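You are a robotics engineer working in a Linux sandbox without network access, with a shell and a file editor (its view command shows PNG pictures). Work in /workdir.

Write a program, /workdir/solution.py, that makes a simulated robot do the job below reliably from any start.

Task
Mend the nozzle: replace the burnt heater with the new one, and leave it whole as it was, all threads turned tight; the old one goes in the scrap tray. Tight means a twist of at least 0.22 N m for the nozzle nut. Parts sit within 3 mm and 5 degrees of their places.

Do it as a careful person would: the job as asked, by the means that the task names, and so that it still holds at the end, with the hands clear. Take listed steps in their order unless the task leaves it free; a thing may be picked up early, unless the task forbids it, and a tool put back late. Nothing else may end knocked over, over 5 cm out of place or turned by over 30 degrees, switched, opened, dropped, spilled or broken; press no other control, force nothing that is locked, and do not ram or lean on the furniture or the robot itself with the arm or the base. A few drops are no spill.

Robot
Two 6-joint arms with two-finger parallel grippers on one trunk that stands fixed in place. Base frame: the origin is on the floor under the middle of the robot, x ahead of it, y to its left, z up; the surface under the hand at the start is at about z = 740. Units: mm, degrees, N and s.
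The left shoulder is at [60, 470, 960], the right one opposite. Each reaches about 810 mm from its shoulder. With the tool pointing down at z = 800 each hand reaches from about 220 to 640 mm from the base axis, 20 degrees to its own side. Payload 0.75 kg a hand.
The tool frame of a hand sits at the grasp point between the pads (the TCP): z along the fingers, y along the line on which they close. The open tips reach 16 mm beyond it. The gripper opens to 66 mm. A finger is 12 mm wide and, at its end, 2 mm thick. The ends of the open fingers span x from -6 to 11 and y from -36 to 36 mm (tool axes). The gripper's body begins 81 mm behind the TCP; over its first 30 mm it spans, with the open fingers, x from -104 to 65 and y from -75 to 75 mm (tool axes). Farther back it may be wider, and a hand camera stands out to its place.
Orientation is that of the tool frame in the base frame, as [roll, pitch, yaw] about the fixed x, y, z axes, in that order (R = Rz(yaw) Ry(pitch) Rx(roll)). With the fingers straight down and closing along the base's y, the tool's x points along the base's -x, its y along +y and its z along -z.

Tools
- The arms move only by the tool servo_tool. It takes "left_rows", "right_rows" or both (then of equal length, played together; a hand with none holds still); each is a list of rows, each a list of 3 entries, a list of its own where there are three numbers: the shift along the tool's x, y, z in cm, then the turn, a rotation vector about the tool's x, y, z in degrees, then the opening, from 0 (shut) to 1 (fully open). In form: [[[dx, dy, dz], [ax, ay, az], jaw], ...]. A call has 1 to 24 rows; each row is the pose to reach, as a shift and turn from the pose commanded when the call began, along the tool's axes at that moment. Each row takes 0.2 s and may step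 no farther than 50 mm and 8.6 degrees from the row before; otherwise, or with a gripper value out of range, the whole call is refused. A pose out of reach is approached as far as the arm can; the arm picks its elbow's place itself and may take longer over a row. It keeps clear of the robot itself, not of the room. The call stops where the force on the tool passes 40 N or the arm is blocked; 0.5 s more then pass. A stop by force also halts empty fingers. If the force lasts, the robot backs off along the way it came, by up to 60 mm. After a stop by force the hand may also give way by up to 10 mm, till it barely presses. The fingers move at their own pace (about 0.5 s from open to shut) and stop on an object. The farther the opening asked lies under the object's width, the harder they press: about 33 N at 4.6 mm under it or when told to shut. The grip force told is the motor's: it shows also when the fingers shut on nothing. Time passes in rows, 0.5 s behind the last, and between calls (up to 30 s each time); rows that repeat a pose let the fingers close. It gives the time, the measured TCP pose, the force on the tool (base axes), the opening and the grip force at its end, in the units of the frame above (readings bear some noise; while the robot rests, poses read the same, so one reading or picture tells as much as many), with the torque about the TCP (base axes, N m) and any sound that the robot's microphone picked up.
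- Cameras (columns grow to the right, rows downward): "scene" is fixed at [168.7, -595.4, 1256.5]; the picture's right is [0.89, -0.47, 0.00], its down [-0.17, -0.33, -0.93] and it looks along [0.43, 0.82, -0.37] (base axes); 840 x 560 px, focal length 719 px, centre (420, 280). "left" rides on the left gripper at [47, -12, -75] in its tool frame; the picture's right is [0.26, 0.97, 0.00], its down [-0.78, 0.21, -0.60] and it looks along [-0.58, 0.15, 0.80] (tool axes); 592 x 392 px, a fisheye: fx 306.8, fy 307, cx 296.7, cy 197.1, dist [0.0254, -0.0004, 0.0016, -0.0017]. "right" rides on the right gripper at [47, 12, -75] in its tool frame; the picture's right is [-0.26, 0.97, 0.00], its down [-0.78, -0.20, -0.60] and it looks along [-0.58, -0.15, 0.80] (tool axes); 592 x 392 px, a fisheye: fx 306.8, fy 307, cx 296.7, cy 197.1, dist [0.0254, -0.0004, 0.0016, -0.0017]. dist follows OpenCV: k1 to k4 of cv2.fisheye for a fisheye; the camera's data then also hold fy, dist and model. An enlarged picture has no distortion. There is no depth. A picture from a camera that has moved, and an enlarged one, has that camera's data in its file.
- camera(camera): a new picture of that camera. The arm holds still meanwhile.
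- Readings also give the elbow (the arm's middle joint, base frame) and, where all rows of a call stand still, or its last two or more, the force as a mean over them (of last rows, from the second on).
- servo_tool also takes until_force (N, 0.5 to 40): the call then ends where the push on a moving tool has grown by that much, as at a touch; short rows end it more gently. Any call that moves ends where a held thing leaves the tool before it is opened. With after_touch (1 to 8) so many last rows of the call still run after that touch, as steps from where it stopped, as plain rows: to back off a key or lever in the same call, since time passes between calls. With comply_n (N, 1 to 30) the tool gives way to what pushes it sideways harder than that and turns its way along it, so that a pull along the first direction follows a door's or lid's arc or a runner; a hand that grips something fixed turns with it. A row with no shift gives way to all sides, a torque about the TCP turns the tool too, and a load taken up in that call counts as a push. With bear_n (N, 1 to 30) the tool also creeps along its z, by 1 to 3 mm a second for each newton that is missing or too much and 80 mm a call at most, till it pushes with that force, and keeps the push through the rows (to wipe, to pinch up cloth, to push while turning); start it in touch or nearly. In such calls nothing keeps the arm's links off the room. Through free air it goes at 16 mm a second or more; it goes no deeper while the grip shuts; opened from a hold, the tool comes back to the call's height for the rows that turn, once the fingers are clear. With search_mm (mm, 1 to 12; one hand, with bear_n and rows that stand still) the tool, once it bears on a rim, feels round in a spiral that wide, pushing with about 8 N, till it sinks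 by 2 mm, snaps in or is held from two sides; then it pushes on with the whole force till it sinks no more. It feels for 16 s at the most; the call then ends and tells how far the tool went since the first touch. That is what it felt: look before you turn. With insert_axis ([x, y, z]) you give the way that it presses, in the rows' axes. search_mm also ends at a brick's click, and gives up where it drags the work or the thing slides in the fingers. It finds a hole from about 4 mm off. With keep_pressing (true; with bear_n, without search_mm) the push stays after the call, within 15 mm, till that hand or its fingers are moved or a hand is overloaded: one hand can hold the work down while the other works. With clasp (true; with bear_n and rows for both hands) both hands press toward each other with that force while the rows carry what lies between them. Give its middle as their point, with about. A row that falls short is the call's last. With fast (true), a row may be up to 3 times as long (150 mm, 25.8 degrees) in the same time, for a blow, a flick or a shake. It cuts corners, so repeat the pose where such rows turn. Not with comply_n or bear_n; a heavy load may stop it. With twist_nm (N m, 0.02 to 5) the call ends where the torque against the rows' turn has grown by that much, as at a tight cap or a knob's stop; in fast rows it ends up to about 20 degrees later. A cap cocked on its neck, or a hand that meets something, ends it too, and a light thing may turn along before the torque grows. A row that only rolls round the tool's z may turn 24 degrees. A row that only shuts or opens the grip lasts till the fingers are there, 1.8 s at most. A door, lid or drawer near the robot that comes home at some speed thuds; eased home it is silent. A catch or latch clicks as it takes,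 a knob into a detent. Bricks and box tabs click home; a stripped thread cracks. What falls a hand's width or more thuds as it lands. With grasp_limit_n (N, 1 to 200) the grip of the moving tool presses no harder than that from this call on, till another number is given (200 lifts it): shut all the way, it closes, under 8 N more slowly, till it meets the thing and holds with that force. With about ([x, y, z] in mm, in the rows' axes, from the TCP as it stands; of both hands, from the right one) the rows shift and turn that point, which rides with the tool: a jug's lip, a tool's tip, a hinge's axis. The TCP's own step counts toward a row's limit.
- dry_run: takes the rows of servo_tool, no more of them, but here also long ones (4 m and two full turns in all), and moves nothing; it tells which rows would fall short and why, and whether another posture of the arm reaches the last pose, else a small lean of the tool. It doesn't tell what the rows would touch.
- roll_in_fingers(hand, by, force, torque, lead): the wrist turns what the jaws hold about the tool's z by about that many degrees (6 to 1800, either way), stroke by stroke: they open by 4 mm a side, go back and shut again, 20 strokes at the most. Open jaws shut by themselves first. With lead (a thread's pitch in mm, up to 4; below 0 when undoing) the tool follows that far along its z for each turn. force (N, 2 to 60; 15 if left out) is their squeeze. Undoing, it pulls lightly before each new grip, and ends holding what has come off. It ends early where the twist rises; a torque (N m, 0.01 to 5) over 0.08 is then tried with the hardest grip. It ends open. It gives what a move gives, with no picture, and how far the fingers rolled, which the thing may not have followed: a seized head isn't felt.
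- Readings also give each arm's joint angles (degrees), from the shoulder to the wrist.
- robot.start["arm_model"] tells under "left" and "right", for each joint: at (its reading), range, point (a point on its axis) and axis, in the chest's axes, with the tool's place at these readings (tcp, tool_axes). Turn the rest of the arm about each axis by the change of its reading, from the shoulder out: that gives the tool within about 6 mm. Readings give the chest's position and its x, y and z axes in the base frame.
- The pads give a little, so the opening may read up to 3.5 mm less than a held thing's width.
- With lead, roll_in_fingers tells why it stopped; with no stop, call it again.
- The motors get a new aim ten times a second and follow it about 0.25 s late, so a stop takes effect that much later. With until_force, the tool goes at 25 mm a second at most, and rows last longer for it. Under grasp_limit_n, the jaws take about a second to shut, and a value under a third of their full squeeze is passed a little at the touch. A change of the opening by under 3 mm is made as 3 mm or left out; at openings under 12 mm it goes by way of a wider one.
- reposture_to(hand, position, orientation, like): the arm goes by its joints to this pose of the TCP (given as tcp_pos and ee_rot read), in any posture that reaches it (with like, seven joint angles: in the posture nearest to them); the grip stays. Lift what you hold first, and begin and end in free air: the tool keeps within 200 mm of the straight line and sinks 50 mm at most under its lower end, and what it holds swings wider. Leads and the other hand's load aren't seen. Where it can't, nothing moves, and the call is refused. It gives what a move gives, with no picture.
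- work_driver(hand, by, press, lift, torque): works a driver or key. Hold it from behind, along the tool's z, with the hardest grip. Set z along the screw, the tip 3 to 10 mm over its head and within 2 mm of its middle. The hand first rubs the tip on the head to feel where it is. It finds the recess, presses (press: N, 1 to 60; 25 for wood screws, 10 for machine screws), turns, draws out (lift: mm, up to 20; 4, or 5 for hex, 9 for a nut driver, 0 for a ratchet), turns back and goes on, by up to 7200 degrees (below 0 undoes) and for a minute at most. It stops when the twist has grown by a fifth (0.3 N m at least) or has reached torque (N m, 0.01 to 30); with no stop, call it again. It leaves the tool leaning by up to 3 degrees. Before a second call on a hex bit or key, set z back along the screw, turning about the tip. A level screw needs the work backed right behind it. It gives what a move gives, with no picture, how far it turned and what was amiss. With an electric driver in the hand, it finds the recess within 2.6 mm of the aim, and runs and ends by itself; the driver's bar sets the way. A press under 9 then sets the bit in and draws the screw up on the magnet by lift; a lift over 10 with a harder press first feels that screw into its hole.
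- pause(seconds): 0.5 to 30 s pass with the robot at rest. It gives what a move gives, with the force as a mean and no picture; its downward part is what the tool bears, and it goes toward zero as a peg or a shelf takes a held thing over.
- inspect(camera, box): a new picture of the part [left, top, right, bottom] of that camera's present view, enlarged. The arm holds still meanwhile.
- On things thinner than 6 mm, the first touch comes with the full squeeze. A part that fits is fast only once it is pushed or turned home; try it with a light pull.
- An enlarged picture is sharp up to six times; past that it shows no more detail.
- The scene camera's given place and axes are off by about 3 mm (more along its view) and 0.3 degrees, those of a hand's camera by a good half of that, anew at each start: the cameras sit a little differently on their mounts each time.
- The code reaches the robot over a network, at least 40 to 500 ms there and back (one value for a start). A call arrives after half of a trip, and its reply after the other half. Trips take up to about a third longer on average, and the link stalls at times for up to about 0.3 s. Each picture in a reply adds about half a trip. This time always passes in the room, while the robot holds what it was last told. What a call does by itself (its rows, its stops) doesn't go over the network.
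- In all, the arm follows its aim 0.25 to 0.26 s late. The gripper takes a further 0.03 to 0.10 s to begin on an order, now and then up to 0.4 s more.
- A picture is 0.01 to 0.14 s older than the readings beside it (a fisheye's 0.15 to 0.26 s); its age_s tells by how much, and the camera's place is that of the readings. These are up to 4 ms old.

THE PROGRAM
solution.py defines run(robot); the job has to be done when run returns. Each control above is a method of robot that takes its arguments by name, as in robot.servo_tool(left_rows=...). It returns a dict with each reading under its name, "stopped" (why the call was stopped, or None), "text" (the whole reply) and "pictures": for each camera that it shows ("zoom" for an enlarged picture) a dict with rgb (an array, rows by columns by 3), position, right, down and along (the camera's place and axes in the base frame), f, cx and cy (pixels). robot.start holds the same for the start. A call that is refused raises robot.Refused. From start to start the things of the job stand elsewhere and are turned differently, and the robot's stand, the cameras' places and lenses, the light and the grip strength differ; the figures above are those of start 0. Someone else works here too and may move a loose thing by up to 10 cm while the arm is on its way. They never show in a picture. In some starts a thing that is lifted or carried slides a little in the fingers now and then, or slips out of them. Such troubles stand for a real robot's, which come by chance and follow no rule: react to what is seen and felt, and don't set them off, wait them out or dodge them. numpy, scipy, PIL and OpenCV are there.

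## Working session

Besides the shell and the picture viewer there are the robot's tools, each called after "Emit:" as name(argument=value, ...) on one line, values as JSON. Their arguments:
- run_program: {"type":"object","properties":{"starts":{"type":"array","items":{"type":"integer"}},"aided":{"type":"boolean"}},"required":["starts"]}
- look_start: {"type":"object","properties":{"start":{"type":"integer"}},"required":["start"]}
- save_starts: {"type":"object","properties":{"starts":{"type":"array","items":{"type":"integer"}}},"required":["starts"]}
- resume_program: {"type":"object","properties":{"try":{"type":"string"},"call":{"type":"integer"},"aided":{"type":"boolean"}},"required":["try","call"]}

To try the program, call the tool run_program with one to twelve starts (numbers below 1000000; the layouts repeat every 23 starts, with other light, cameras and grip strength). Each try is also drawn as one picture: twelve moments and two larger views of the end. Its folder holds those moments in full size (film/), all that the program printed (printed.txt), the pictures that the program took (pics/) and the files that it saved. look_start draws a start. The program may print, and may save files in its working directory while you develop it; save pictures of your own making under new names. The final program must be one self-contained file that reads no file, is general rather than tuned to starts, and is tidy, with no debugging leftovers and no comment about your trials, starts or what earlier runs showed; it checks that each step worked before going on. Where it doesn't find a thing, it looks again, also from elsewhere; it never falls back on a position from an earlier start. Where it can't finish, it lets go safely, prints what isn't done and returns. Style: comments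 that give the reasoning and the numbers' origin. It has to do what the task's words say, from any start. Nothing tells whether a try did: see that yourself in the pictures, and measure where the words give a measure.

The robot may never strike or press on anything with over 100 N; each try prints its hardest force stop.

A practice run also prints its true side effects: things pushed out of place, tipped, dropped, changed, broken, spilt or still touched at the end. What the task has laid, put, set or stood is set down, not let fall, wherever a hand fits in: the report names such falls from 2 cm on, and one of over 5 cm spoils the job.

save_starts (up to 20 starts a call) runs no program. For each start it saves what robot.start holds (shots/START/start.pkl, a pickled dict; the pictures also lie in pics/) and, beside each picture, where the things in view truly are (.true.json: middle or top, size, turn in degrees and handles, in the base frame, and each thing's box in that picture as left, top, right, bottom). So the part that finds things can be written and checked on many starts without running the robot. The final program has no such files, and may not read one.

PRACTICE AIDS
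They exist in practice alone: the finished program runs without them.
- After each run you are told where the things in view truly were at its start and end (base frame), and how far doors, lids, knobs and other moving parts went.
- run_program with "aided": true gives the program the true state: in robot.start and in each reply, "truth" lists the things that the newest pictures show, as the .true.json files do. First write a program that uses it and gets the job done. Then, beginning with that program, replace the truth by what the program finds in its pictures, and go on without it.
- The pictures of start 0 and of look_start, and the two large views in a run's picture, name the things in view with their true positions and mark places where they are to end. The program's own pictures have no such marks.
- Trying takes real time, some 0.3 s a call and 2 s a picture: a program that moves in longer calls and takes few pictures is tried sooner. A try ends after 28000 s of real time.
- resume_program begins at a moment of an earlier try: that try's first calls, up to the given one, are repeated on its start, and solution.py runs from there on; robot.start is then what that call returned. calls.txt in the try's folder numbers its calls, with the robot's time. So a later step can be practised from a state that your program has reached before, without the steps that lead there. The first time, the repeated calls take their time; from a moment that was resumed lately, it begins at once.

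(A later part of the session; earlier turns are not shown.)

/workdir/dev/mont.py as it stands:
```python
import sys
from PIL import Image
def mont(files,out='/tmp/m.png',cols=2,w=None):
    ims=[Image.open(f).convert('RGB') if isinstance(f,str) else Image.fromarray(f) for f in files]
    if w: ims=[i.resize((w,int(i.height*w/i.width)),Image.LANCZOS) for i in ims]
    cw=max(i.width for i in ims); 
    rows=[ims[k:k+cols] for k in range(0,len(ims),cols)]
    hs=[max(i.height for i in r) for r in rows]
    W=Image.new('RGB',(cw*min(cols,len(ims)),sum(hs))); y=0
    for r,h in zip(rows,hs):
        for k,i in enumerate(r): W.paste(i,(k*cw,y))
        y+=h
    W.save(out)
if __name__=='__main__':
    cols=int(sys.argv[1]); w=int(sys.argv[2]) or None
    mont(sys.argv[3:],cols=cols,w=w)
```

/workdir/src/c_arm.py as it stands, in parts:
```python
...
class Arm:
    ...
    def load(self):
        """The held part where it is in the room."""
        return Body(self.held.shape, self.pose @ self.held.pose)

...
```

```bash
cd /workdir; for s in 171 161 122; do echo "=== $s"; grep -E "NOTE (bring|INJECT|TROUBLE|on post)|STOPPED|TEXT" runs/022_start$s/log.txt | cut -c1-200; done; ls runs/022_start171 | head -20; cat dev/hooks.py
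```

```text
=== 171
[50s #19] NOTE on post nozzle nut 118.98
[160s #64] NOTE on post nozzle nut 125.24
[171s #66] NOTE bring nozzle nut left tilt 15.00 from [542.52 149.18 877.74] [0. 0. 1.] to [417.63 232.26 752.5 ] [0. 0. 1.]
[218s #84] NOTE bring cover tube left tilt 15.00 from [542.52 149.18 825.5 ] [0. 0. 1.] to [342.63 182.26 773.5 ] [0. 0. 1.]
[275s #104] NOTE bring burnt heater left tilt 15.00 from [542.52 149.18 823.  ] [0. 0. 1.] to [342.63  82.26 771.  ] [0. 0. 1.]
[323s #120] NOTE bring burnt heater right tilt 25.00 from [343.14  82.21 771.72] [0. 0. 1.] to [599.28 -93.02 775.  ] [0. 0. 1.]
[386s #147] NOTE bring new heater left tilt 15.00 from [448.83  72.11 771.82] [-0. -0.  1.] to [542.52 149.18 823.  ] [0. 0. 1.]
[419s #159] NOTE INJECT drop new heater [-95.67 -77.63  12.57]
[422s #161] NOTE TROUBLE injected
[459s #178] NOTE bring new heater left tilt 15.00 from [444.59 332.34 772.17] [0. 0. 1.] to [542.52 149.18 823.  ] [0. 0. 1.]
[478s #186] STOPPED stopped in row 6 (left hand): the held thing left the tool; the commanded pose is now the measured one ['left_ft_force: [-0.1, 0.1, -2.3]', 'left_opening: 0.0', 'left_gripper_force
[478s #186] NOTE TROUBLE the left arm did not get there (stopped in row 6 (left hand): the held thing left the tool; the commanded pose is now the measured one)
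[490s #197] NOTE bring new heater left tilt 15.00 from [450.26 339.61 773.94] [-0. -0.  1.] to [542.52 149.18 823.  ] [0. 0. 1.]
[525s #207] NOTE INJECT drop new heater [-49.44 127.8  179.83]
[528s #208] TEXT ['heard: thud']
[529s #209] NOTE TROUBLE injected
[560s #225] NOTE bring new heater left tilt 90.00 from [429.64 501.9  756.39] [ 1.   -0.04  0.01] to [442.63 332.26 755.15] [0.87 0.5  0.  ]
[599s #238] STOPPED stopped in row 9 (left hand): the held thing left the tool; the commanded pose is now the measured one ['left_ft_force: [-2.1, -0.7, 8.4]', 'left_opening: 0.0', 'left_gripper_force
[599s #238] NOTE TROUBLE the left arm did not get there (stopped in row 9 (left hand): the held thing left the tool; the commanded pose is now the measured one)
[630s #254] NOTE bring new heater left tilt 50.00 from [444.51 333.73 756.77] [0.86 0.51 0.01] to [542.63 307.26 771.  ] [0. 0. 1.]
[686s #277] NOTE bring new heater left tilt 15.00 from [550.62 304.33 779.64] [-0.03  0.01  1.  ] to [542.52 149.18 823.  ] [0. 0. 1.]
[710s #286] NOTE INJECT drop new heater [  1.81 157.31  26.21]
[713s #288] NOTE TROUBLE injected
[743s #304] NOTE bring new heater left tilt 90.00 from [487.68 308.56 756.82] [1.   0.06 0.  ] to [342.63  82.26 755.15] [0. 1. 0.]
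[820s #333] NOTE bring new heater right tilt 42.00 from [343.92  82.51 755.26] [-0.  1. -0.] to [412.52  19.75 771.  ] [0. 0. 1.]
[877s #355] NOTE bring new heater left tilt 15.00 from [413.29  21.19 771.  ] [-0.03 -0.01  1.  ] to [542.52 149.18 823.  ] [0. 0. 1.]
[912s #368] NOTE INJECT drop new heater [-137.33 -122.64   12.95]
[915s #370] NOTE TROUBLE injected
[950s #388] NOTE bring new heater left tilt 90.00 from [377.49  53.31 757.23] [-0.79  0.61 -0.01] to [442.63 332.26 755.15] [0.87 0.5  0.  ]
[1026s #415] NOTE bring new heater left tilt 50.00 from [443.01 332.7  755.68] [0.86 0.5  0.  ] to [542.63 307.26 771.  ] [0. 0. 1.]
[1053s #426] STOPPED stopped in row 6 (left hand): the held thing left the tool; the commanded pose is now the measured one ['left_ft_force: [-0.9, 0.3, -2.2]', 'left_opening: 18.9', 'left_gripper_for
[1053s #426] NOTE TROUBLE the left arm did not get there (stopped in row 6 (left hand): the held thing left the tool; the commanded pose is now the measured one)
[1087s #443] NOTE bring new heater left tilt 42.00 from [380.6  443.28 757.13] [0.72 0.69 0.  ] to [442.63 332.26 771.  ] [0. 0. 1.]
[1148s #466] NOTE bring new heater left tilt 15.00 from [444.11 332.05 769.74] [0.01 0.03 1.  ] to [542.52 149.18 823.  ] [0. 0. 1.]
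[1230s #502] NOTE on post new heater 52.35
[1230s #502] NOTE bring cover tube left tilt 15.00 from [342.91 182.04 774.23] [0.   0.01 1.  ] to [542.52 149.18 825.5 ] [0. 0. 1.]
[1315s #539] NOTE on post cover tube 52.24
[1315s #539] NOTE bring nozzle nut left tilt 15.00 from [418.92 231.49 752.34] [0.01 0.01 1.  ] to [542.52 149.18 877.5 ] [0. 0. 1.]
[1394s #573] NOTE on post nozzle nut 125.00
[1402s #576] NOTE on post nozzle nut 125.14
[1528s #618] STOPPED stopped in row 14 (left hand): the torque grew by the amount asked; the commanded pose is now the measured one ['left_ft_force: [-3.6, 2.6, -3.0]', 'left_opening: 32.5', 'left_gri
[1546s #634] NOTE on post nozzle nut 119.08
=== 161
[46s #18] NOTE on post nozzle nut 119.23
[139s #60] NOTE on post nozzle nut 124.86
[148s #62] NOTE bring nozzle nut left tilt 15.00 from [489.29 199.61 877.36] [0. 0. 1.] to [362.38 204.58 752.5 ] [0. 0. 1.]
[164s #68] NOTE INJECT slide nozzle nut 12.15
[198s #85] NOTE bring cover tube left tilt 15.00 from [489.29 199.61 825.5 ] [0. 0. 1.] to [437.38 354.58 773.5 ] [0. 0. 1.]
[222s #94] NOTE INJECT drop cover tube [-44.52 138.43 186.09]
[224s #95] TEXT ['heard: thud']
[225s #96] NOTE TROUBLE injected
[278s #123] NOTE bring cover tube left tilt 90.00 from [443.36 342.32 758.44] [-0.85  0.52  0.  ] to [362.38 304.58 759.1 ] [0.87 0.5  0.  ]
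[350s #148] NOTE bring cover tube left tilt 42.00 from [363.35 302.78 758.41] [0.87 0.5  0.  ] to [462.38 379.58 773.5 ] [0. 0. 1.]
[411s #172] NOTE bring burnt heater left tilt 35.00 from [489.29 199.61 823.  ] [0. 0. 1.] to [559.26  -7.47 775.  ] [0. 0. 1.]
[442s #181] NOTE INJECT drop burnt heater [  70.94 -200.07  180.55]
[443s #182] TEXT ['heard: thud']
[445s #183] NOTE TROUBLE injected
[491s #221] NOTE bring burnt heater right tilt 25.00 from [ 708.41 -455.85  784.02] [ 0. -0.  1.] to [543.5  -39.58 775.  ] [0. 0. 1.]
[523s #224] NOTE TROUBLE the burnt heater is not where it was
[607s #277] NOTE bring burnt heater right tilt 90.00 from [ 616.53 -142.63  776.31] [-0.44  0.73 -0.52] to [409.29  59.88 755.15] [1. 0. 0.]
[664s #301] NOTE bring burnt heater right tilt 42.00 from [410.38  50.03 754.51] [ 1.   -0.    0.01] to [559.5  -39.46 775.  ] [0. 0. 1.]
[716s #323] NOTE bring new heater left tilt 15.00 from [616.25 241.09 769.82] [ 0.01 -0.01  1.  ] to [489.29 199.61 823.  ] [0. 0. 1.]
[799s #361] NOTE on post new heater 52.36
[799s #361] NOTE bring cover tube left tilt 15.00 from [462.28 381.95 773.41] [ 0.01 -0.02  1.  ] to [489.29 199.61 825.5 ] [0. 0. 1.]
[884s #402] NOTE on post cover tube 52.36
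[884s #402] NOTE bring nozzle nut left tilt 15.00 from [365.58 202.74 753.58] [-0. -0.  1.] to [489.29 199.61 877.5 ] [0. 0. 1.]
[966s #444] NOTE on post nozzle nut 124.89
[974s #447] NOTE on post nozzle nut 125.46
[1087s #489] STOPPED stopped in row 15 (left hand): the torque grew by the amount asked; the commanded pose is now the measured one ['left_ft_force: [0.6, 0.7, 0.2]', 'left_opening: 32.5', 'left_gripp
[1100s #503] NOTE on post nozzle nut 119.11
=== 122
[57s #22] NOTE on post nozzle nut 118.98
[173s #69] NOTE on post nozzle nut 124.78
[184s #71] NOTE bring nozzle nut right tilt 15.00 from [ 491.54 -147.17  877.28] [0. 0. 1.] to [ 371.4  -236.98  752.5 ] [0. 0. 1.]
[208s #79] NOTE INJECT drop nozzle nut [-105.84  -78.69  185.8 ]
[210s #80] TEXT ['heard: thud']
[211s #81] NOTE TROUBLE injected
[252s #103] NOTE bring cover tube right tilt 15.00 from [ 491.54 -147.17  825.5 ] [0. 0. 1.] to [ 371.4  -136.98  773.5 ] [0. 0. 1.]
[294s #119] NOTE bring burnt heater right tilt 15.00 from [ 491.54 -147.17  823.  ] [0. 0. 1.] to [ 566.37 -381.69  775.  ] [0. 0. 1.]
[323s #127] NOTE INJECT drop burnt heater [  70.5  -203.79  178.72]
[324s #128] TEXT ['heard: thud']
[326s #129] NOTE TROUBLE injected
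[380s #155] NOTE bring new heater left tilt 15.00 from [529.13  99.97 767.66] [ 0. -0.  1.] to [336.54 -44.15 771.  ] [0. 0. 1.]
[444s #181] NOTE bring new heater right tilt 15.00 from [337.07 -44.77 772.47] [-0.01 -0.    1.  ] to [ 491.54 -147.17  823.  ] [0. 0. 1.]
[543s #224] NOTE on post new heater 52.37
[543s #224] NOTE bring cover tube right tilt 15.00 from [ 372.33 -135.53  774.11] [ 0.   -0.01  1.  ] to [ 491.54 -147.17  825.5 ] [0. 0. 1.]
[568s #230] NOTE INJECT slide cover tube 34.90
[576s #237] NOTE TROUBLE the cover tube has slid to the fingers' ends
[623s #257] NOTE bring cover tube right tilt 15.00 from [ 396.65 -338.38  774.4 ] [ 0. -0.  1.] to [ 491.54 -147.17  825.5 ] [0. 0. 1.]
[716s #298] NOTE on post cover tube 52.29
[716s #298] NOTE bring nozzle nut right tilt 15.00 from [ 362.02 -237.9   749.75] [ 0.02 -0.02  1.  ] to [ 491.54 -147.17  877.5 ] [0. 0. 1.]
[740s #305] NOTE INJECT slide nozzle nut 15.38
[746s #310] NOTE TROUBLE the nozzle nut has slid to the fingers' ends
[782s #326] NOTE bring nozzle nut right tilt 15.00 from [ 400.95 -361.5   752.5 ] [-0.   -0.01  1.  ] to [ 491.54 -147.17  877.5 ] [0. 0. 1.]
[860s #362] NOTE on post nozzle nut 124.41
[868s #365] NOTE on post nozzle nut 124.82
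[982s #404] STOPPED stopped in row 14 (right hand): the torque grew by the amount asked; the commanded pose is now the measured one ['left_ft_force: [0.9, 0.0, 0.1]', 'left_opening: 65.5', 'left_gripp
[997s #418] NOTE on post nozzle nut 118.94
calls.txt
f001.jpg
f001.pkl
f002.jpg
f002.pkl
f003.jpg
f003.pkl
f004.jpg
f004.pkl
f005.jpg
f005.pkl
f006.jpg
f006.pkl
f007.jpg
f007.pkl
f008.jpg
f008.pkl
f009.jpg
f009.pkl
f010.jpg


# ---- development hooks
import sys, pickle, hashlib
from PIL import Image
np.set_printoptions(precision=2, suppress=True, linewidth=200)
_LOG = open('log.txt', 'w'); _S = dict(n=0, t=0.0, calls=0)
def _fmt(a): return ' '.join(f'{x:.2f}' if isinstance(x, (float, np.floating)) else str(x) for x in a)
def log(*a): _LOG.write(f"[{_S['t']:.0f}s #{_S['calls']}] " + _fmt(a) + '\n'); _LOG.flush()
def note(*a): log('NOTE', *a)
_best_fit = best_fit
def best_fit(view, guesses, slack, leeway, needed=0.3):
    body, support = _best_fit(view, guesses, slack, leeway, needed)
    _S['n'] += 1; who = sys._getframe(1).f_code.co_name + '<' + sys._getframe(2).f_code.co_name
    im = draw(view, [body]); cv2.putText(im, f"{_S['n']} {who} {support:.2f}", (4, 18), 0, .6, (255, 255, 0), 2)
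    Image.fromarray(im).save(f"f{_S['n']:03d}.jpg", quality=88)
    if body is not None: log(f"fit f{_S['n']:03d}", who, body.shape.name, float(support), body.pose.p, 'axis', np.degrees(body.pose.axis[:2]), 'share', float(visible_outline(view, body)[3].sum()))
    if body is not None: pickle.dump(dict(md5=hashlib.md5(view.rgb.tobytes()).hexdigest(), pose=(view.pose.p, view.pose.R), blind=cv2.imencode('.png', view.blind)[1], shape=body.shape.name, solids=[vars(x) for x in body.shape.solids], guesses=[(g.pose.p, g.pose.R) for g in guesses], slack=slack, leeway=leeway, needed=needed, who=who, result=(body.pose.p, body.pose.R, support)), open(f"f{_S['n']:03d}.pkl", 'wb'))
    else: log(f"fit f{_S['n']:03d}", who, None)
    return body, support
_correct = Arm.correct
def correct(self, motion):
    a = self.pose; _correct(self, motion); w = turn(Z, -self.heading(a.p))
    log('  corrected by', w @ (self.pose.p - a.p), w @ rotvec(motion.R), 'error', self.error.p, rotvec(self.error.R))
Arm.correct = correct
_follow = Arm.follow; _DATA = open('lag.txt', 'w')
def follow(self, aims):
    at = self.joints(self.reading); way = np.zeros(6)
    for aim in aims:
        mv = np.abs(aim - at) > STILL; way = np.where(mv, np.sign(aim - at), way); at = np.where(mv, aim, at)
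    _follow(self, aims); g = self.pose_at(aims[-1]); w = turn(Z, -self.heading(g.p)); q = self.joints(self.reading)
    who = sys._getframe(2).f_code.co_name + '<' + sys._getframe(3).f_code.co_name
    log('  follow', who, len(aims), 'at', self.pose.p, 'miss', w @ (g.p - self.reading.p), 'way', way.astype(int), 'lag', self.joints(self.command) - q)
    print(who, self.side, self.held.shape.name.replace(' ', '_') if self.held else '-', len(aims), *np.round(np.r_[q, way, self.joints(self.command) - q, w @ (g.p - self.reading.p)], 3), file=_DATA, flush=True)
Arm.follow = follow
_ml = Bench.measure_load
def measure_load(self):
    arm = self.arm; a = arm.held; _ml(self); h = arm.held
    log('  held', h.pose(GRIP_HEIGHT[h.shape] * Z), 'axis', np.degrees(np.arcsin(h.pose.axis[:2])), 'was', a.pose(GRIP_HEIGHT[h.shape] * Z), np.degrees(np.arcsin(a.pose.axis[:2])), 'opening', arm.opening)
Bench.measure_load = measure_load
class _Spy:
    def __init__(s, robot): s._r = robot
    def __getattr__(s, k):
        f = getattr(s._r, k)
        if k in ('start', 'Refused'): return f
        def g(**kw):
            r = f(**kw); _S['calls'] += 1; _S['t'] = r.get('clock', _S['t'])
            if r.get('stopped'): log('STOPPED', r['stopped'], [l for l in r['text'].split('\n') if 'force' in l or 'opening' in l or 'sound' in l or 'heard' in l])
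            elif any(w in r.get('text', '') for w in ('sound', 'heard', 'thud', 'click', 'crack', 'short')): log('TEXT', [l for l in r['text'].split('\n') if any(w in l for w in ('sound', 'heard', 'thud', 'click', 'crack', 'short'))])
            return r
        return g
_run = run
def run(robot):
    _run(_Spy(robot)); log('END')
```

```bash
cd /workdir; ls; ls shots | head -50; cat shots/0/pics/*scene*.true.json 2>/dev/null | head -150 || true
```

```text
__pycache__
dev
pics
runs
shots
solution.py
src
start0
0
1
10
11
12
13
14
15
16
17
18
19
2
3
4
5
6
7
8
9
{"time_s": 0.0, "things": [{"name": "insulating ring", "centre": [490.0, 200.0, 787.0], "size": [44.0, 44.0, 10.0], "yaw": -90.0, "tilt": 0, "foot_top_z": [782.0, 792.0], "box": [335, 361, 368, 380]}, {"name": "new heater", "centre": [617.0, 241.0, 771.0], "size": [30.0, 30.0, 62.0], "yaw": 145.0, "tilt": 0, "foot_top_z": [740.0, 802.0], "box": [410, 323, 431, 370]}, {"name": "cover tube", "centre": [490.0, 200.0, 825.0], "size": [38.0, 38.0, 67.0], "yaw": -90.0, "tilt": 0, "foot_top_z": [792.0, 859.0], "box": [335, 318, 366, 372]}, {"name": "copper tip", "centre": [490.0, 200.0, 877.0], "size": [17.0, 17.0, 36.0], "yaw": -90.0, "tilt": 0, "foot_top_z": [859.0, 895.0], "box": [345, 294, 353, 304]}, {"name": "nozzle nut", "centre": [490.0, 200.0, 872.0], "size": [34.0, 34.0, 25.0], "yaw": -90.0, "tilt": 0, "foot_top_z": [859.0, 884.0], "box": [336, 297, 363, 325]}, {"name": "scrap", "top": [560.0, -40.0, 744.0], "size": [154.0, 114.0], "yaw": -90.0}, {"name": "geared core", "centre": [360.0, 580.0, 780.0], "size": [39.0, 40.0, 80.0], "yaw": -81.0, "tilt": 0, "foot_top_z": [740.0, 820.0], "box": [182, 269, 206, 316]}, {"name": "scrap tray", "centre": [560.0, -40.0, 757.0], "size": [160.0, 120.0, 35.0], "yaw": -90.0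, "tilt": 0, "foot_top_z": [740.0, 775.0], "box": [416, 411, 578, 538]}, {"name": "tip holder", "centre": [570.0, 570.0, 751.0], "size": [60.0, 50.0, 22.0], "yaw": -90.0, "tilt": 0, "foot_top_z": [740.0, 762.0], "box": [294, 276, 332, 303]}]}
```

View /workdir/start0/pics/000_scene.png

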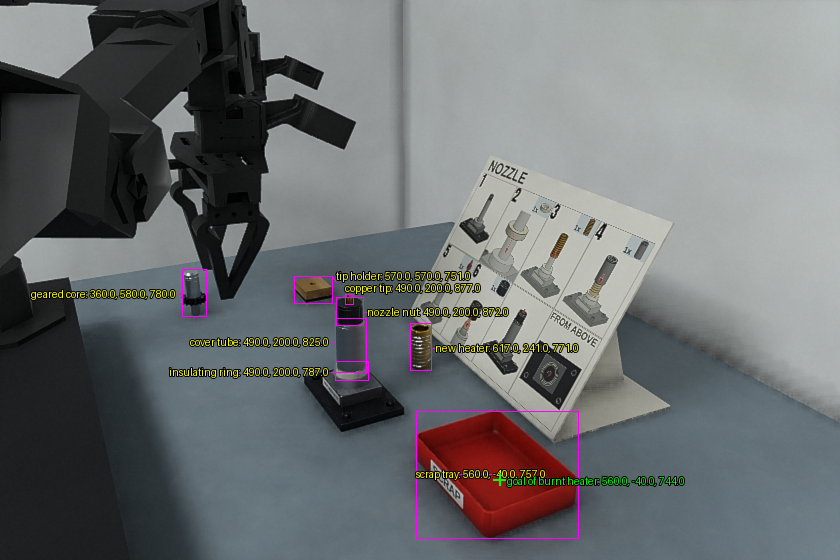

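```bash
cd /workdir; ls shots/2 shots/2/pics; python3 dev/mont.py 3 560 shots/2/pics/*scene.png shots/7/pics/*scene.png shots/10/pics/*scene.png shots/1/pics/*scene.png shots/8/pics/*scene.png shots/12/pics/*scene.png; python3 - <<'E'
import json,glob
for s in range(20):
    f=glob.glob(f'/workdir/shots/{s}/pics/*scene*.true.json')[0]
    t=json.load(open(f))['things']
    print(s,[(x['name'],x.get('centre',x.get('top'))[:2]) for x in t if x['name'] not in('insulating ring','cover tube','copper tip','scrap')])
E
```

```text
shots/2:
pics
start.pkl

shots/2/pics:
000_left.json
000_left.png
000_left.true.json
000_right.json
000_right.png
000_right.true.json
000_scene.json
000_scene.png
000_scene.true.json
0 [('new heater', [617.0, 241.0]), ('nozzle nut', [490.0, 200.0]), ('geared core', [360.0, 580.0]), ('scrap tray', [560.0, -40.0]), ('tip holder', [570.0, 570.0])]
1 [('new heater', [613.0, 209.0]), ('nozzle nut', [490.0, 100.0]), ('geared core', [360.0, 480.0])]
2 [('new heater', [553.0, 41.0]), ('nozzle nut', [490.0, -100.0]), ('geared core', [360.0, 280.0])]
3 [('new heater', [639.0, 149.0]), ('nozzle nut', [490.0, 100.0]), ('geared core', [360.0, 480.0]), ('scrap tray', [560.0, -140.0])]
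4 [('new heater', [616.0, 153.0]), ('nozzle nut', [490.0, 200.0]), ('scrap tray', [560.0, -40.0]), ('geared core', [360.0, 580.0])]
5 [('new heater', [456.0, 222.0]), ('nozzle nut', [490.0, 100.0]), ('scrap tray', [560.0, -140.0])]
6 [('new heater', [499.0, 280.0]), ('nozzle nut', [490.0, 100.0]), ('geared core', [360.0, 480.0])]
7 [('new heater', [529.0, 98.0]), ('nozzle nut', [490.0, -150.0]), ('geared core', [360.0, 230.0]), ('scrap tray', [560.0, -390.0])]
8 [('new heater', [475.0, 111.0]), ('nozzle nut', [490.0, -100.0]), ('scrap tray', [560.0, -340.0]), ('geared core', [360.0, 280.0]), ('leaflet', [762.0, -110.0])]
9 [('new heater', [448.0, 272.0]), ('nozzle nut', [490.0, 100.0]), ('scrap tray', [560.0, -140.0])]
10 [('new heater', [447.0, 72.0]), ('nozzle nut', [540.0, 150.0]), ('geared core', [410.0, 530.0]), ('scrap tray', [610.0, -90.0])]
11 [('new heater', [422.0, 222.0]), ('nozzle nut', [490.0, 100.0]), ('scrap tray', [560.0, -140.0])]
12 [('new heater', [588.0, 108.0]), ('nozzle nut', [490.0, 200.0]), ('scrap tray', [560.0, -40.0]), ('geared core', [360.0, 580.0])]
13 [('new heater', [638.0, 84.0]), ('nozzle nut', [490.0, 100.0]), ('geared core', [360.0, 480.0]), ('scrap tray', [560.0, -140.0]), ('tip holder', [570.0, 470.0])]
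14 [('new heater', [322.0, 102.0]), ('nozzle nut', [490.0, 100.0]), ('geared core', [360.0, 480.0])]
15 [('new heater', [392.0, 104.0]), ('nozzle nut', [490.0, 100.0]), ('geared core', [360.0, 480.0]), ('tip holder', [570.0, 470.0]), ('scrap tray', [560.0, -140.0])]
16 [('new heater', [575.0, 250.0]), ('nozzle nut', [490.0, 200.0]), ('geared core', [360.0, 580.0]), ('scrap tray', [560.0, -40.0]), ('tip holder', [570.0, 570.0])]
17 [('new heater', [617.0, 81.0]), ('nozzle nut', [490.0, -100.0]), ('geared core', [360.0, 280.0])]
18 [('new heater', [602.0, 165.0]), ('nozzle nut', [490.0, 200.0]), ('geared core', [360.0, 580.0]), ('scrap tray', [560.0, -40.0])]
19 [('new heater', [587.0, 114.0]), ('nozzle nut', [490.0, 200.0]), ('scrap tray', [560.0, -40.0])]
```

View /tmp/m.png

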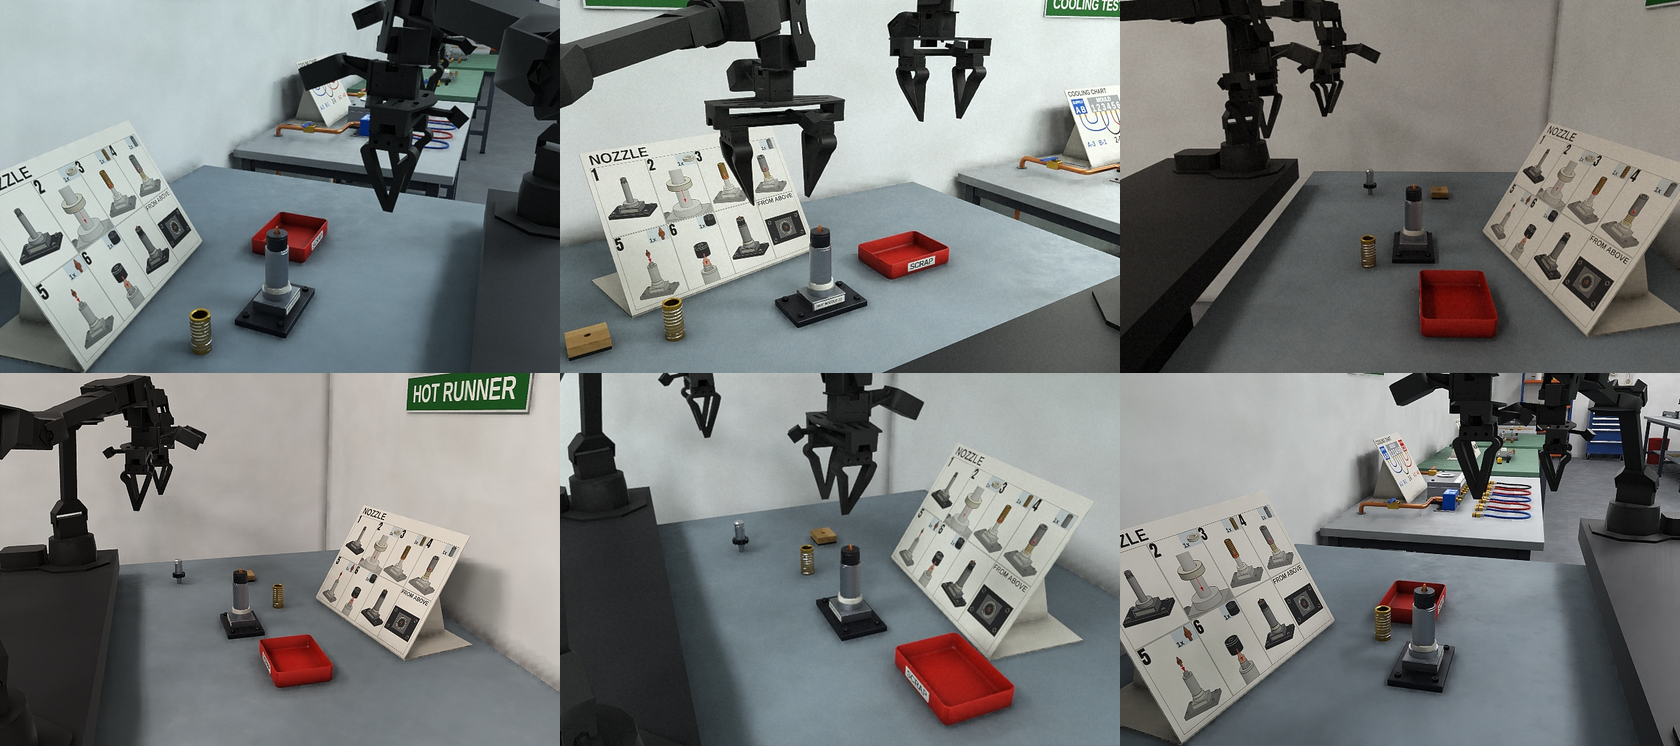

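```bash
cd /workdir; ls runs/022_start161 | grep -v "^f[0-9]" ; ls runs/022_start161/film; awk '/\[44[0-9]s|\[4[5-9][0-9]s|\[[56][0-9][0-9]s|\[7[01][0-9]s/' runs/022_start161/log.txt | grep -v "corrected" | cut -c1-175 | grep -E "fit f.* 0\.[4-9]|NOTE|follow" | head -70
```

```text
calls.txt
film
film.png
lag.txt
log.txt
pics
printed.txt
solution.py
00_0s.png
01_34s.png
02_82s.png
03_121s.png
04_171s.png
05_247s.png
06_390s.png
07_534s.png
08_700s.png
09_820s.png
10_963s.png
11_1109s.png
[442s #181] NOTE INJECT drop burnt heater [  70.94 -200.07  180.55]
[445s #183] NOTE TROUBLE injected
[449s #186]   follow let_go<recover 7 at [ 525.98   32.08 1017.1 ] miss [-0.11 -0.56  1.99] way [-1 -1  1  0  1  0] lag [-0.09 -2.99  0.48 -0.19 -0.4   0.25]
[456s #188]   follow rest<use 22 at [ 201.05  205.68 1081.5 ] miss [ 0.31 -0.41 -1.4 ] way [-1 -1  1 -1  1  1] lag [-0.07 -1.38  0.1  -0.23  0.22  0.21]
[461s #190]   follow stand_off<view_nozzle 15 at [329.8 -49.4 954. ] miss [0.39 0.15 1.  ] way [-1  1  1  1 -1  1] lag [-0.03 -0.19 -0.16 -0.11  0.06  0.2 ]
[461s #191] fit f056 sight<calibrate nozzle 0.63 [484.82 197.04 729.29] axis [-1.48  2.37] share 1.00
[461s #192] fit f057 sight<calibrate nozzle 0.55 [484.9  197.11 728.91] axis [-1.44  2.45] share 1.00
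[470s #193]   follow stand_off<look_down 10 at [ 420.02 -122.12 1040.06] miss [-0.57 -0.16 -0.06] way [-1  1 -1 -1  1 -1] lag [-0.14 -0.44 -0.48  0.01  0.03 -0.06]
[470s #195] fit f058 sight<search burnt heater 0.35 [104.7  223.22 755.15] axis [ 0.92 57.29] share 0.60
[470s #197] fit f060 sight<examine burnt heater 0.40 [ 648.57 -163.43  765.  ] axis [-43.46  37.2 ] share 1.00
[470s #200] fit f063 sight<search burnt heater 0.48 [ 716.39 -468.05  740.71] axis [0.03 0.02] share 0.65
[470s #201] fit f064 sight<examine burnt heater 0.33 [ 715.84 -467.55  722.56] axis [-1.42  1.28] share 0.55
[470s #203] fit f066 sight<search burnt heater 0.27 [801.27 201.42 755.13] axis [50.47 27.13] share 0.80
[470s #204] fit f067 sight<search burnt heater 0.39 [822.42  53.67 755.03] axis [-55.17  15.46] share 0.62
[470s #205] fit f068 sight<search burnt heater 0.44 [ 582.76 -544.42  754.79] axis [45.71 34.54] share 0.62
[470s #206] fit f069 sight<search burnt heater 0.27 [725.4  153.72 755.02] axis [13.77 55.62] share 0.53
[491s #207]   follow stand_off<look_down 7 at [ 400.71 -104.58 1040.56] miss [ 0.46 -0.31 -0.56] way [ 1  1 -1 -1  1 -1] lag [ 0.1   0.17 -1.52 -0.02  0.8  -0.06]
[491s #209] fit f070 sight<search burnt heater 0.45 [ 627.44 -471.02  740.03] axis [-0.07 -0.06] share 0.63
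[491s #210] fit f071 sight<examine burnt heater 0.21 [ 632.27 -478.5   731.73] axis [-1.8   2.68] share 0.76
[491s #211] fit f072 sight<search burnt heater 0.50 [458.22 138.55 755.53] axis [57.27 -1.57] share 0.60
[491s #212] fit f073 sight<examine burnt heater 0.68 [460.12 149.63 750.  ] axis [57.12 -3.58] share 0.61
[491s #213] fit f074 sight<search burnt heater 0.39 [ 710.69 -458.13  742.75] axis [0.01 0.02] share 0.96
[491s #214] fit f075 sight<examine burnt heater 0.50 [ 708.33 -455.79  753.02] axis [ 0.15 -0.11] share 0.61
[491s #215] fit f076 sight<search burnt heater 0.40 [ 592.89 -554.75  755.13] axis [46.3  33.75] share 0.66
[491s #216] fit f077 sight<search burnt heater 0.29 [143.11 164.82 755.12] axis [ 1.16 57.28] share 0.78
[491s #218] fit f079 sight<search burnt heater 0.31 [150.68  72.73 755.17] axis [ 1.3  57.28] share 0.83
[491s #221] NOTE bring burnt heater right tilt 25.00 from [ 708.41 -455.85  784.02] [ 0. -0.  1.] to [543.5  -39.58 775.  ] [0. 0. 1.]
[523s #223]   follow take<take 32 at [ 677.15 -457.42  862.36] miss [-0.21  0.74 -1.29] way [-1  1  1 -1 -1  1] lag [-0.1  -0.35  0.13  0.24 -0.43 -0.34]
[523s #224] fit f083 sight<examine burnt heater 0.16 [ 672.99 -502.2   744.68] axis [-1.23  0.9 ] share 0.44
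[523s #224] NOTE TROUBLE the burnt heater is not where it was
[531s #226]   follow stand_off<look_down 28 at [ 456.16 -164.87 1039.66] miss [0.02 0.75 0.34] way [ 1 -1  1 -1  1 -1] lag [ 0.22 -2.6   0.1  -0.06  0.14 -0.1 ]
[531s #229] fit f085 sight<examine burnt heater 0.40 [ 647.81 -160.19  762.35] axis [-45.12  35.27] share 1.00
[531s #230] fit f086 sight<search burnt heater 0.43 [ 634.17 -466.47  740.04] axis [0. 0.] share 0.60
[531s #232] fit f088 sight<search burnt heater 0.33 [ 632.65 -604.87  755.14] axis [46.07 34.06] share 0.70
[531s #234] fit f090 sight<examine burnt heater 0.42 [ 728.71 -480.    755.75] axis [ 2.61 -2.31] share 1.00
[531s #237] fit f093 sight<search burnt heater 0.41 [728.59  47.38 754.95] axis [ 3.25 57.2 ] share 1.00
[531s #238] fit f094 sight<search burnt heater 0.40 [745.52  68.99 755.58] axis [33.62 46.4 ] share 1.00
[531s #241] fit f097 sight<search burnt heater 0.52 [ 619.59 -518.37  755.15] axis [ 1.13 57.28] share 0.63
[556s #243]   follow stand_off<look_down 7 at [ 394.4   -99.3  1039.26] miss [0.83 0.69 0.74] way [ 1 -1  1  0 -1  0] lag [ 0.18 -2.4  -0.27 -0.07 -0.06 -0.11]
[556s #245] fit f099 sight<search burnt heater 0.47 [462.28 137.08 755.07] axis [57.29 -1.04] share 0.59
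[556s #246] fit f100 sight<examine burnt heater 0.66 [469.83 152.61 744.14] axis [57.28 -1.24] share 0.60
[556s #249] fit f103 sight<search burnt heater 0.27 [148.63 244.49 755.19] axis [ 0.83 57.29] share 0.70
[556s #251] fit f105 sight<search burnt heater 0.31 [154.62 163.67 755.15] axis [ 1.03 57.29] share 0.70
[556s #252] fit f106 sight<search burnt heater 0.29 [147.77 187.29 755.16] axis [ 0.97 57.29] share 1.00
[556s #255] fit f109 sight<search burnt heater 0.34 [805.63 195.11 755.  ] axis [51.86 24.35] share 0.65
[556s #256] fit f110 sight<search burnt heater 0.26 [656.93 240.77 755.17] axis [ 1.79 57.27] share 0.78
[575s #257]   follow stand_off<look_down 7 at [ 433.33 -139.06 1041.16] miss [ 1.17 -0.24 -1.16] way [-1  1 -1 -1  1 -1] lag [-0.17  0.04 -1.23  0.09  0.33  0.06]
[575s #261] fit f113 sight<examine burnt heater 0.56 [ 632.98 -174.69  795.66] axis [-29.36  42.82] share 0.82
[575s #263] fit f115 sight<search burnt heater 0.52 [ 619.5  -568.01  755.03] axis [ 1.67 57.27] share 0.63
[575s #264] fit f116 sight<search burnt heater 0.35 [ 609.87 -555.98  754.77] axis [46.02 34.14] share 0.64
[575s #266] fit f118 sight<search burnt heater 0.48 [ 620.87 -517.84  755.16] axis [ 1.6  57.27] share 0.75
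[575s #269] fit f121 sight<search burnt heater 0.31 [150.9  201.94 755.15] axis [ 1.25 57.28] share 0.53
[597s #272]   follow stand_off<look_down 8 at [ 496.54 -225.4  1039.86] miss [-0.34 -0.14  0.14] way [-1 -1  1  1 -1  1] lag [-0.12 -2.79  0.39  0.08 -0.43  0.03]
[597s #273] fit f124 sight<examine burnt heater 0.60 [ 630.27 -165.3   792.38] axis [-25.4  41.9] share 1.00
[603s #274]   follow stand_off<spots 20 at [ 241.32   -4.28 1040.16] miss [ 0.32 -0.44 -0.16] way [ 1 -1  1  1 -1  0] lag [ 0.09 -2.39 -0.04  0.06 -0.12 -0.02]
[607s #276]   follow stand_off<spots 12 at [ 306.19  -34.69 1040.36] miss [-0.02  0.29 -0.36] way [-1  1 -1 -1  1 -1] lag [-0.02 -0.21 -0.95 -0.15  0.39 -0.1 ]
[607s #277] NOTE bring burnt heater right tilt 90.00 from [ 616.53 -142.63  776.31] [-0.44  0.73 -0.52] to [409.29  59.88 755.15] [1. 0. 0.]
[621s #279]   follow take<take 33 at [ 569.89 -122.6   845.06] miss [ 0.44  0.07 -0.45] way [-1  1  1 -1 -1  1] lag [-0.06 -0.32 -0.15 -0.28 -0.27  0.15]
[621s #280] fit f125 sight<examine burnt heater 0.63 [ 632.54 -162.57  797.32] axis [-25.26  41.93] share 1.00
[624s #281]   follow take<take 2 at [ 583.9  -125.18  831.46] miss [ 1.07 -0.42 -0.5 ] way [-1  1 -1  1 -1 -1] lag [-0.16 -0.11 -1.32  0.17 -0.01 -0.45]
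[624s #282] fit f126 sight<examine burnt heater 0.65 [ 632.45 -162.18  797.29] axis [-25.44  41.94] share 1.00
[628s #283]   follow settle<take 11 at [ 611.71 -134.34  792.16] miss [-0.12 -3.17 -2.85] way [-1  1 -1  1 -1 -1] lag [-0.39  0.17 -1.56  0.33  0.3  -0.46]
[630s #284]   follow settle<take 4 at [ 614.82 -135.74  790.56] miss [-2.1  -1.43 -3.15] way [-1  1 -1 -1 -1  1] lag [-0.14 -0.47 -0.12 -0.33 -0.27  0.13]
[632s #285]   follow settle<take 4 at [ 613.22 -138.33  787.86] miss [ 0.1  -0.11 -0.95] way [-1  1 -1 -1 -1  1] lag [-0.03 -0.08 -1.28 -0.24  0.19 -0.01]
[633s #286]   follow settle<take 1 at [ 613.52 -138.13  787.36] miss [-0.36  1.02  0.5 ] way [ 1  0 -1  0  1  0] lag [ 0.23 -0.18 -0.83 -0.14  0.42 -0.24]
[636s #288]   follow lift<take 4 at [ 609.22 -139.64  790.66] miss [ 3.88 -0.92 11.6 ] way [ 0 -1  1  1  1 -1] lag [ 0.11 -3.63 -0.33 -0.17  0.09  0.03]
[638s #289]   follow lift<take 5 at [ 611.12 -138.64  823.76] miss [ 1.73 -0.8   7.5 ] way [-1 -1 -1  1  1 -1] lag [-0.06 -3.29 -0.78 -0.42  0.25 -0.  ]
[638s #290] fit f127 fit_load<measure_load burnt heater 0.74 [ 630.91 -166.44  834.17] axis [-25.19  42.06] share 0.79
[652s #293]   follow stand<bring 50 at [413.89  56.41 817.86] miss [-0.68  0.57  1.04] way [ 1  1  1  1 -1 -1] lag [ 0.16 -0.83  0.4   0.15 -0.4  -0.22]
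[652s #294] fit f128 fit_load<measure_load burnt heater 0.73 [378.99  59.84 808.57] axis [57.29 -0.22] share 0.79
```

```bash
cd /workdir/runs/022_start161; python3 ../../dev/mont.py 3 560 film/06_390s.png film/07_534s.png film/08_700s.png f113.jpg f125.jpg f075.jpg f060.jpg f127.jpg film/11_1109s.png
```

```text
(no output)
```

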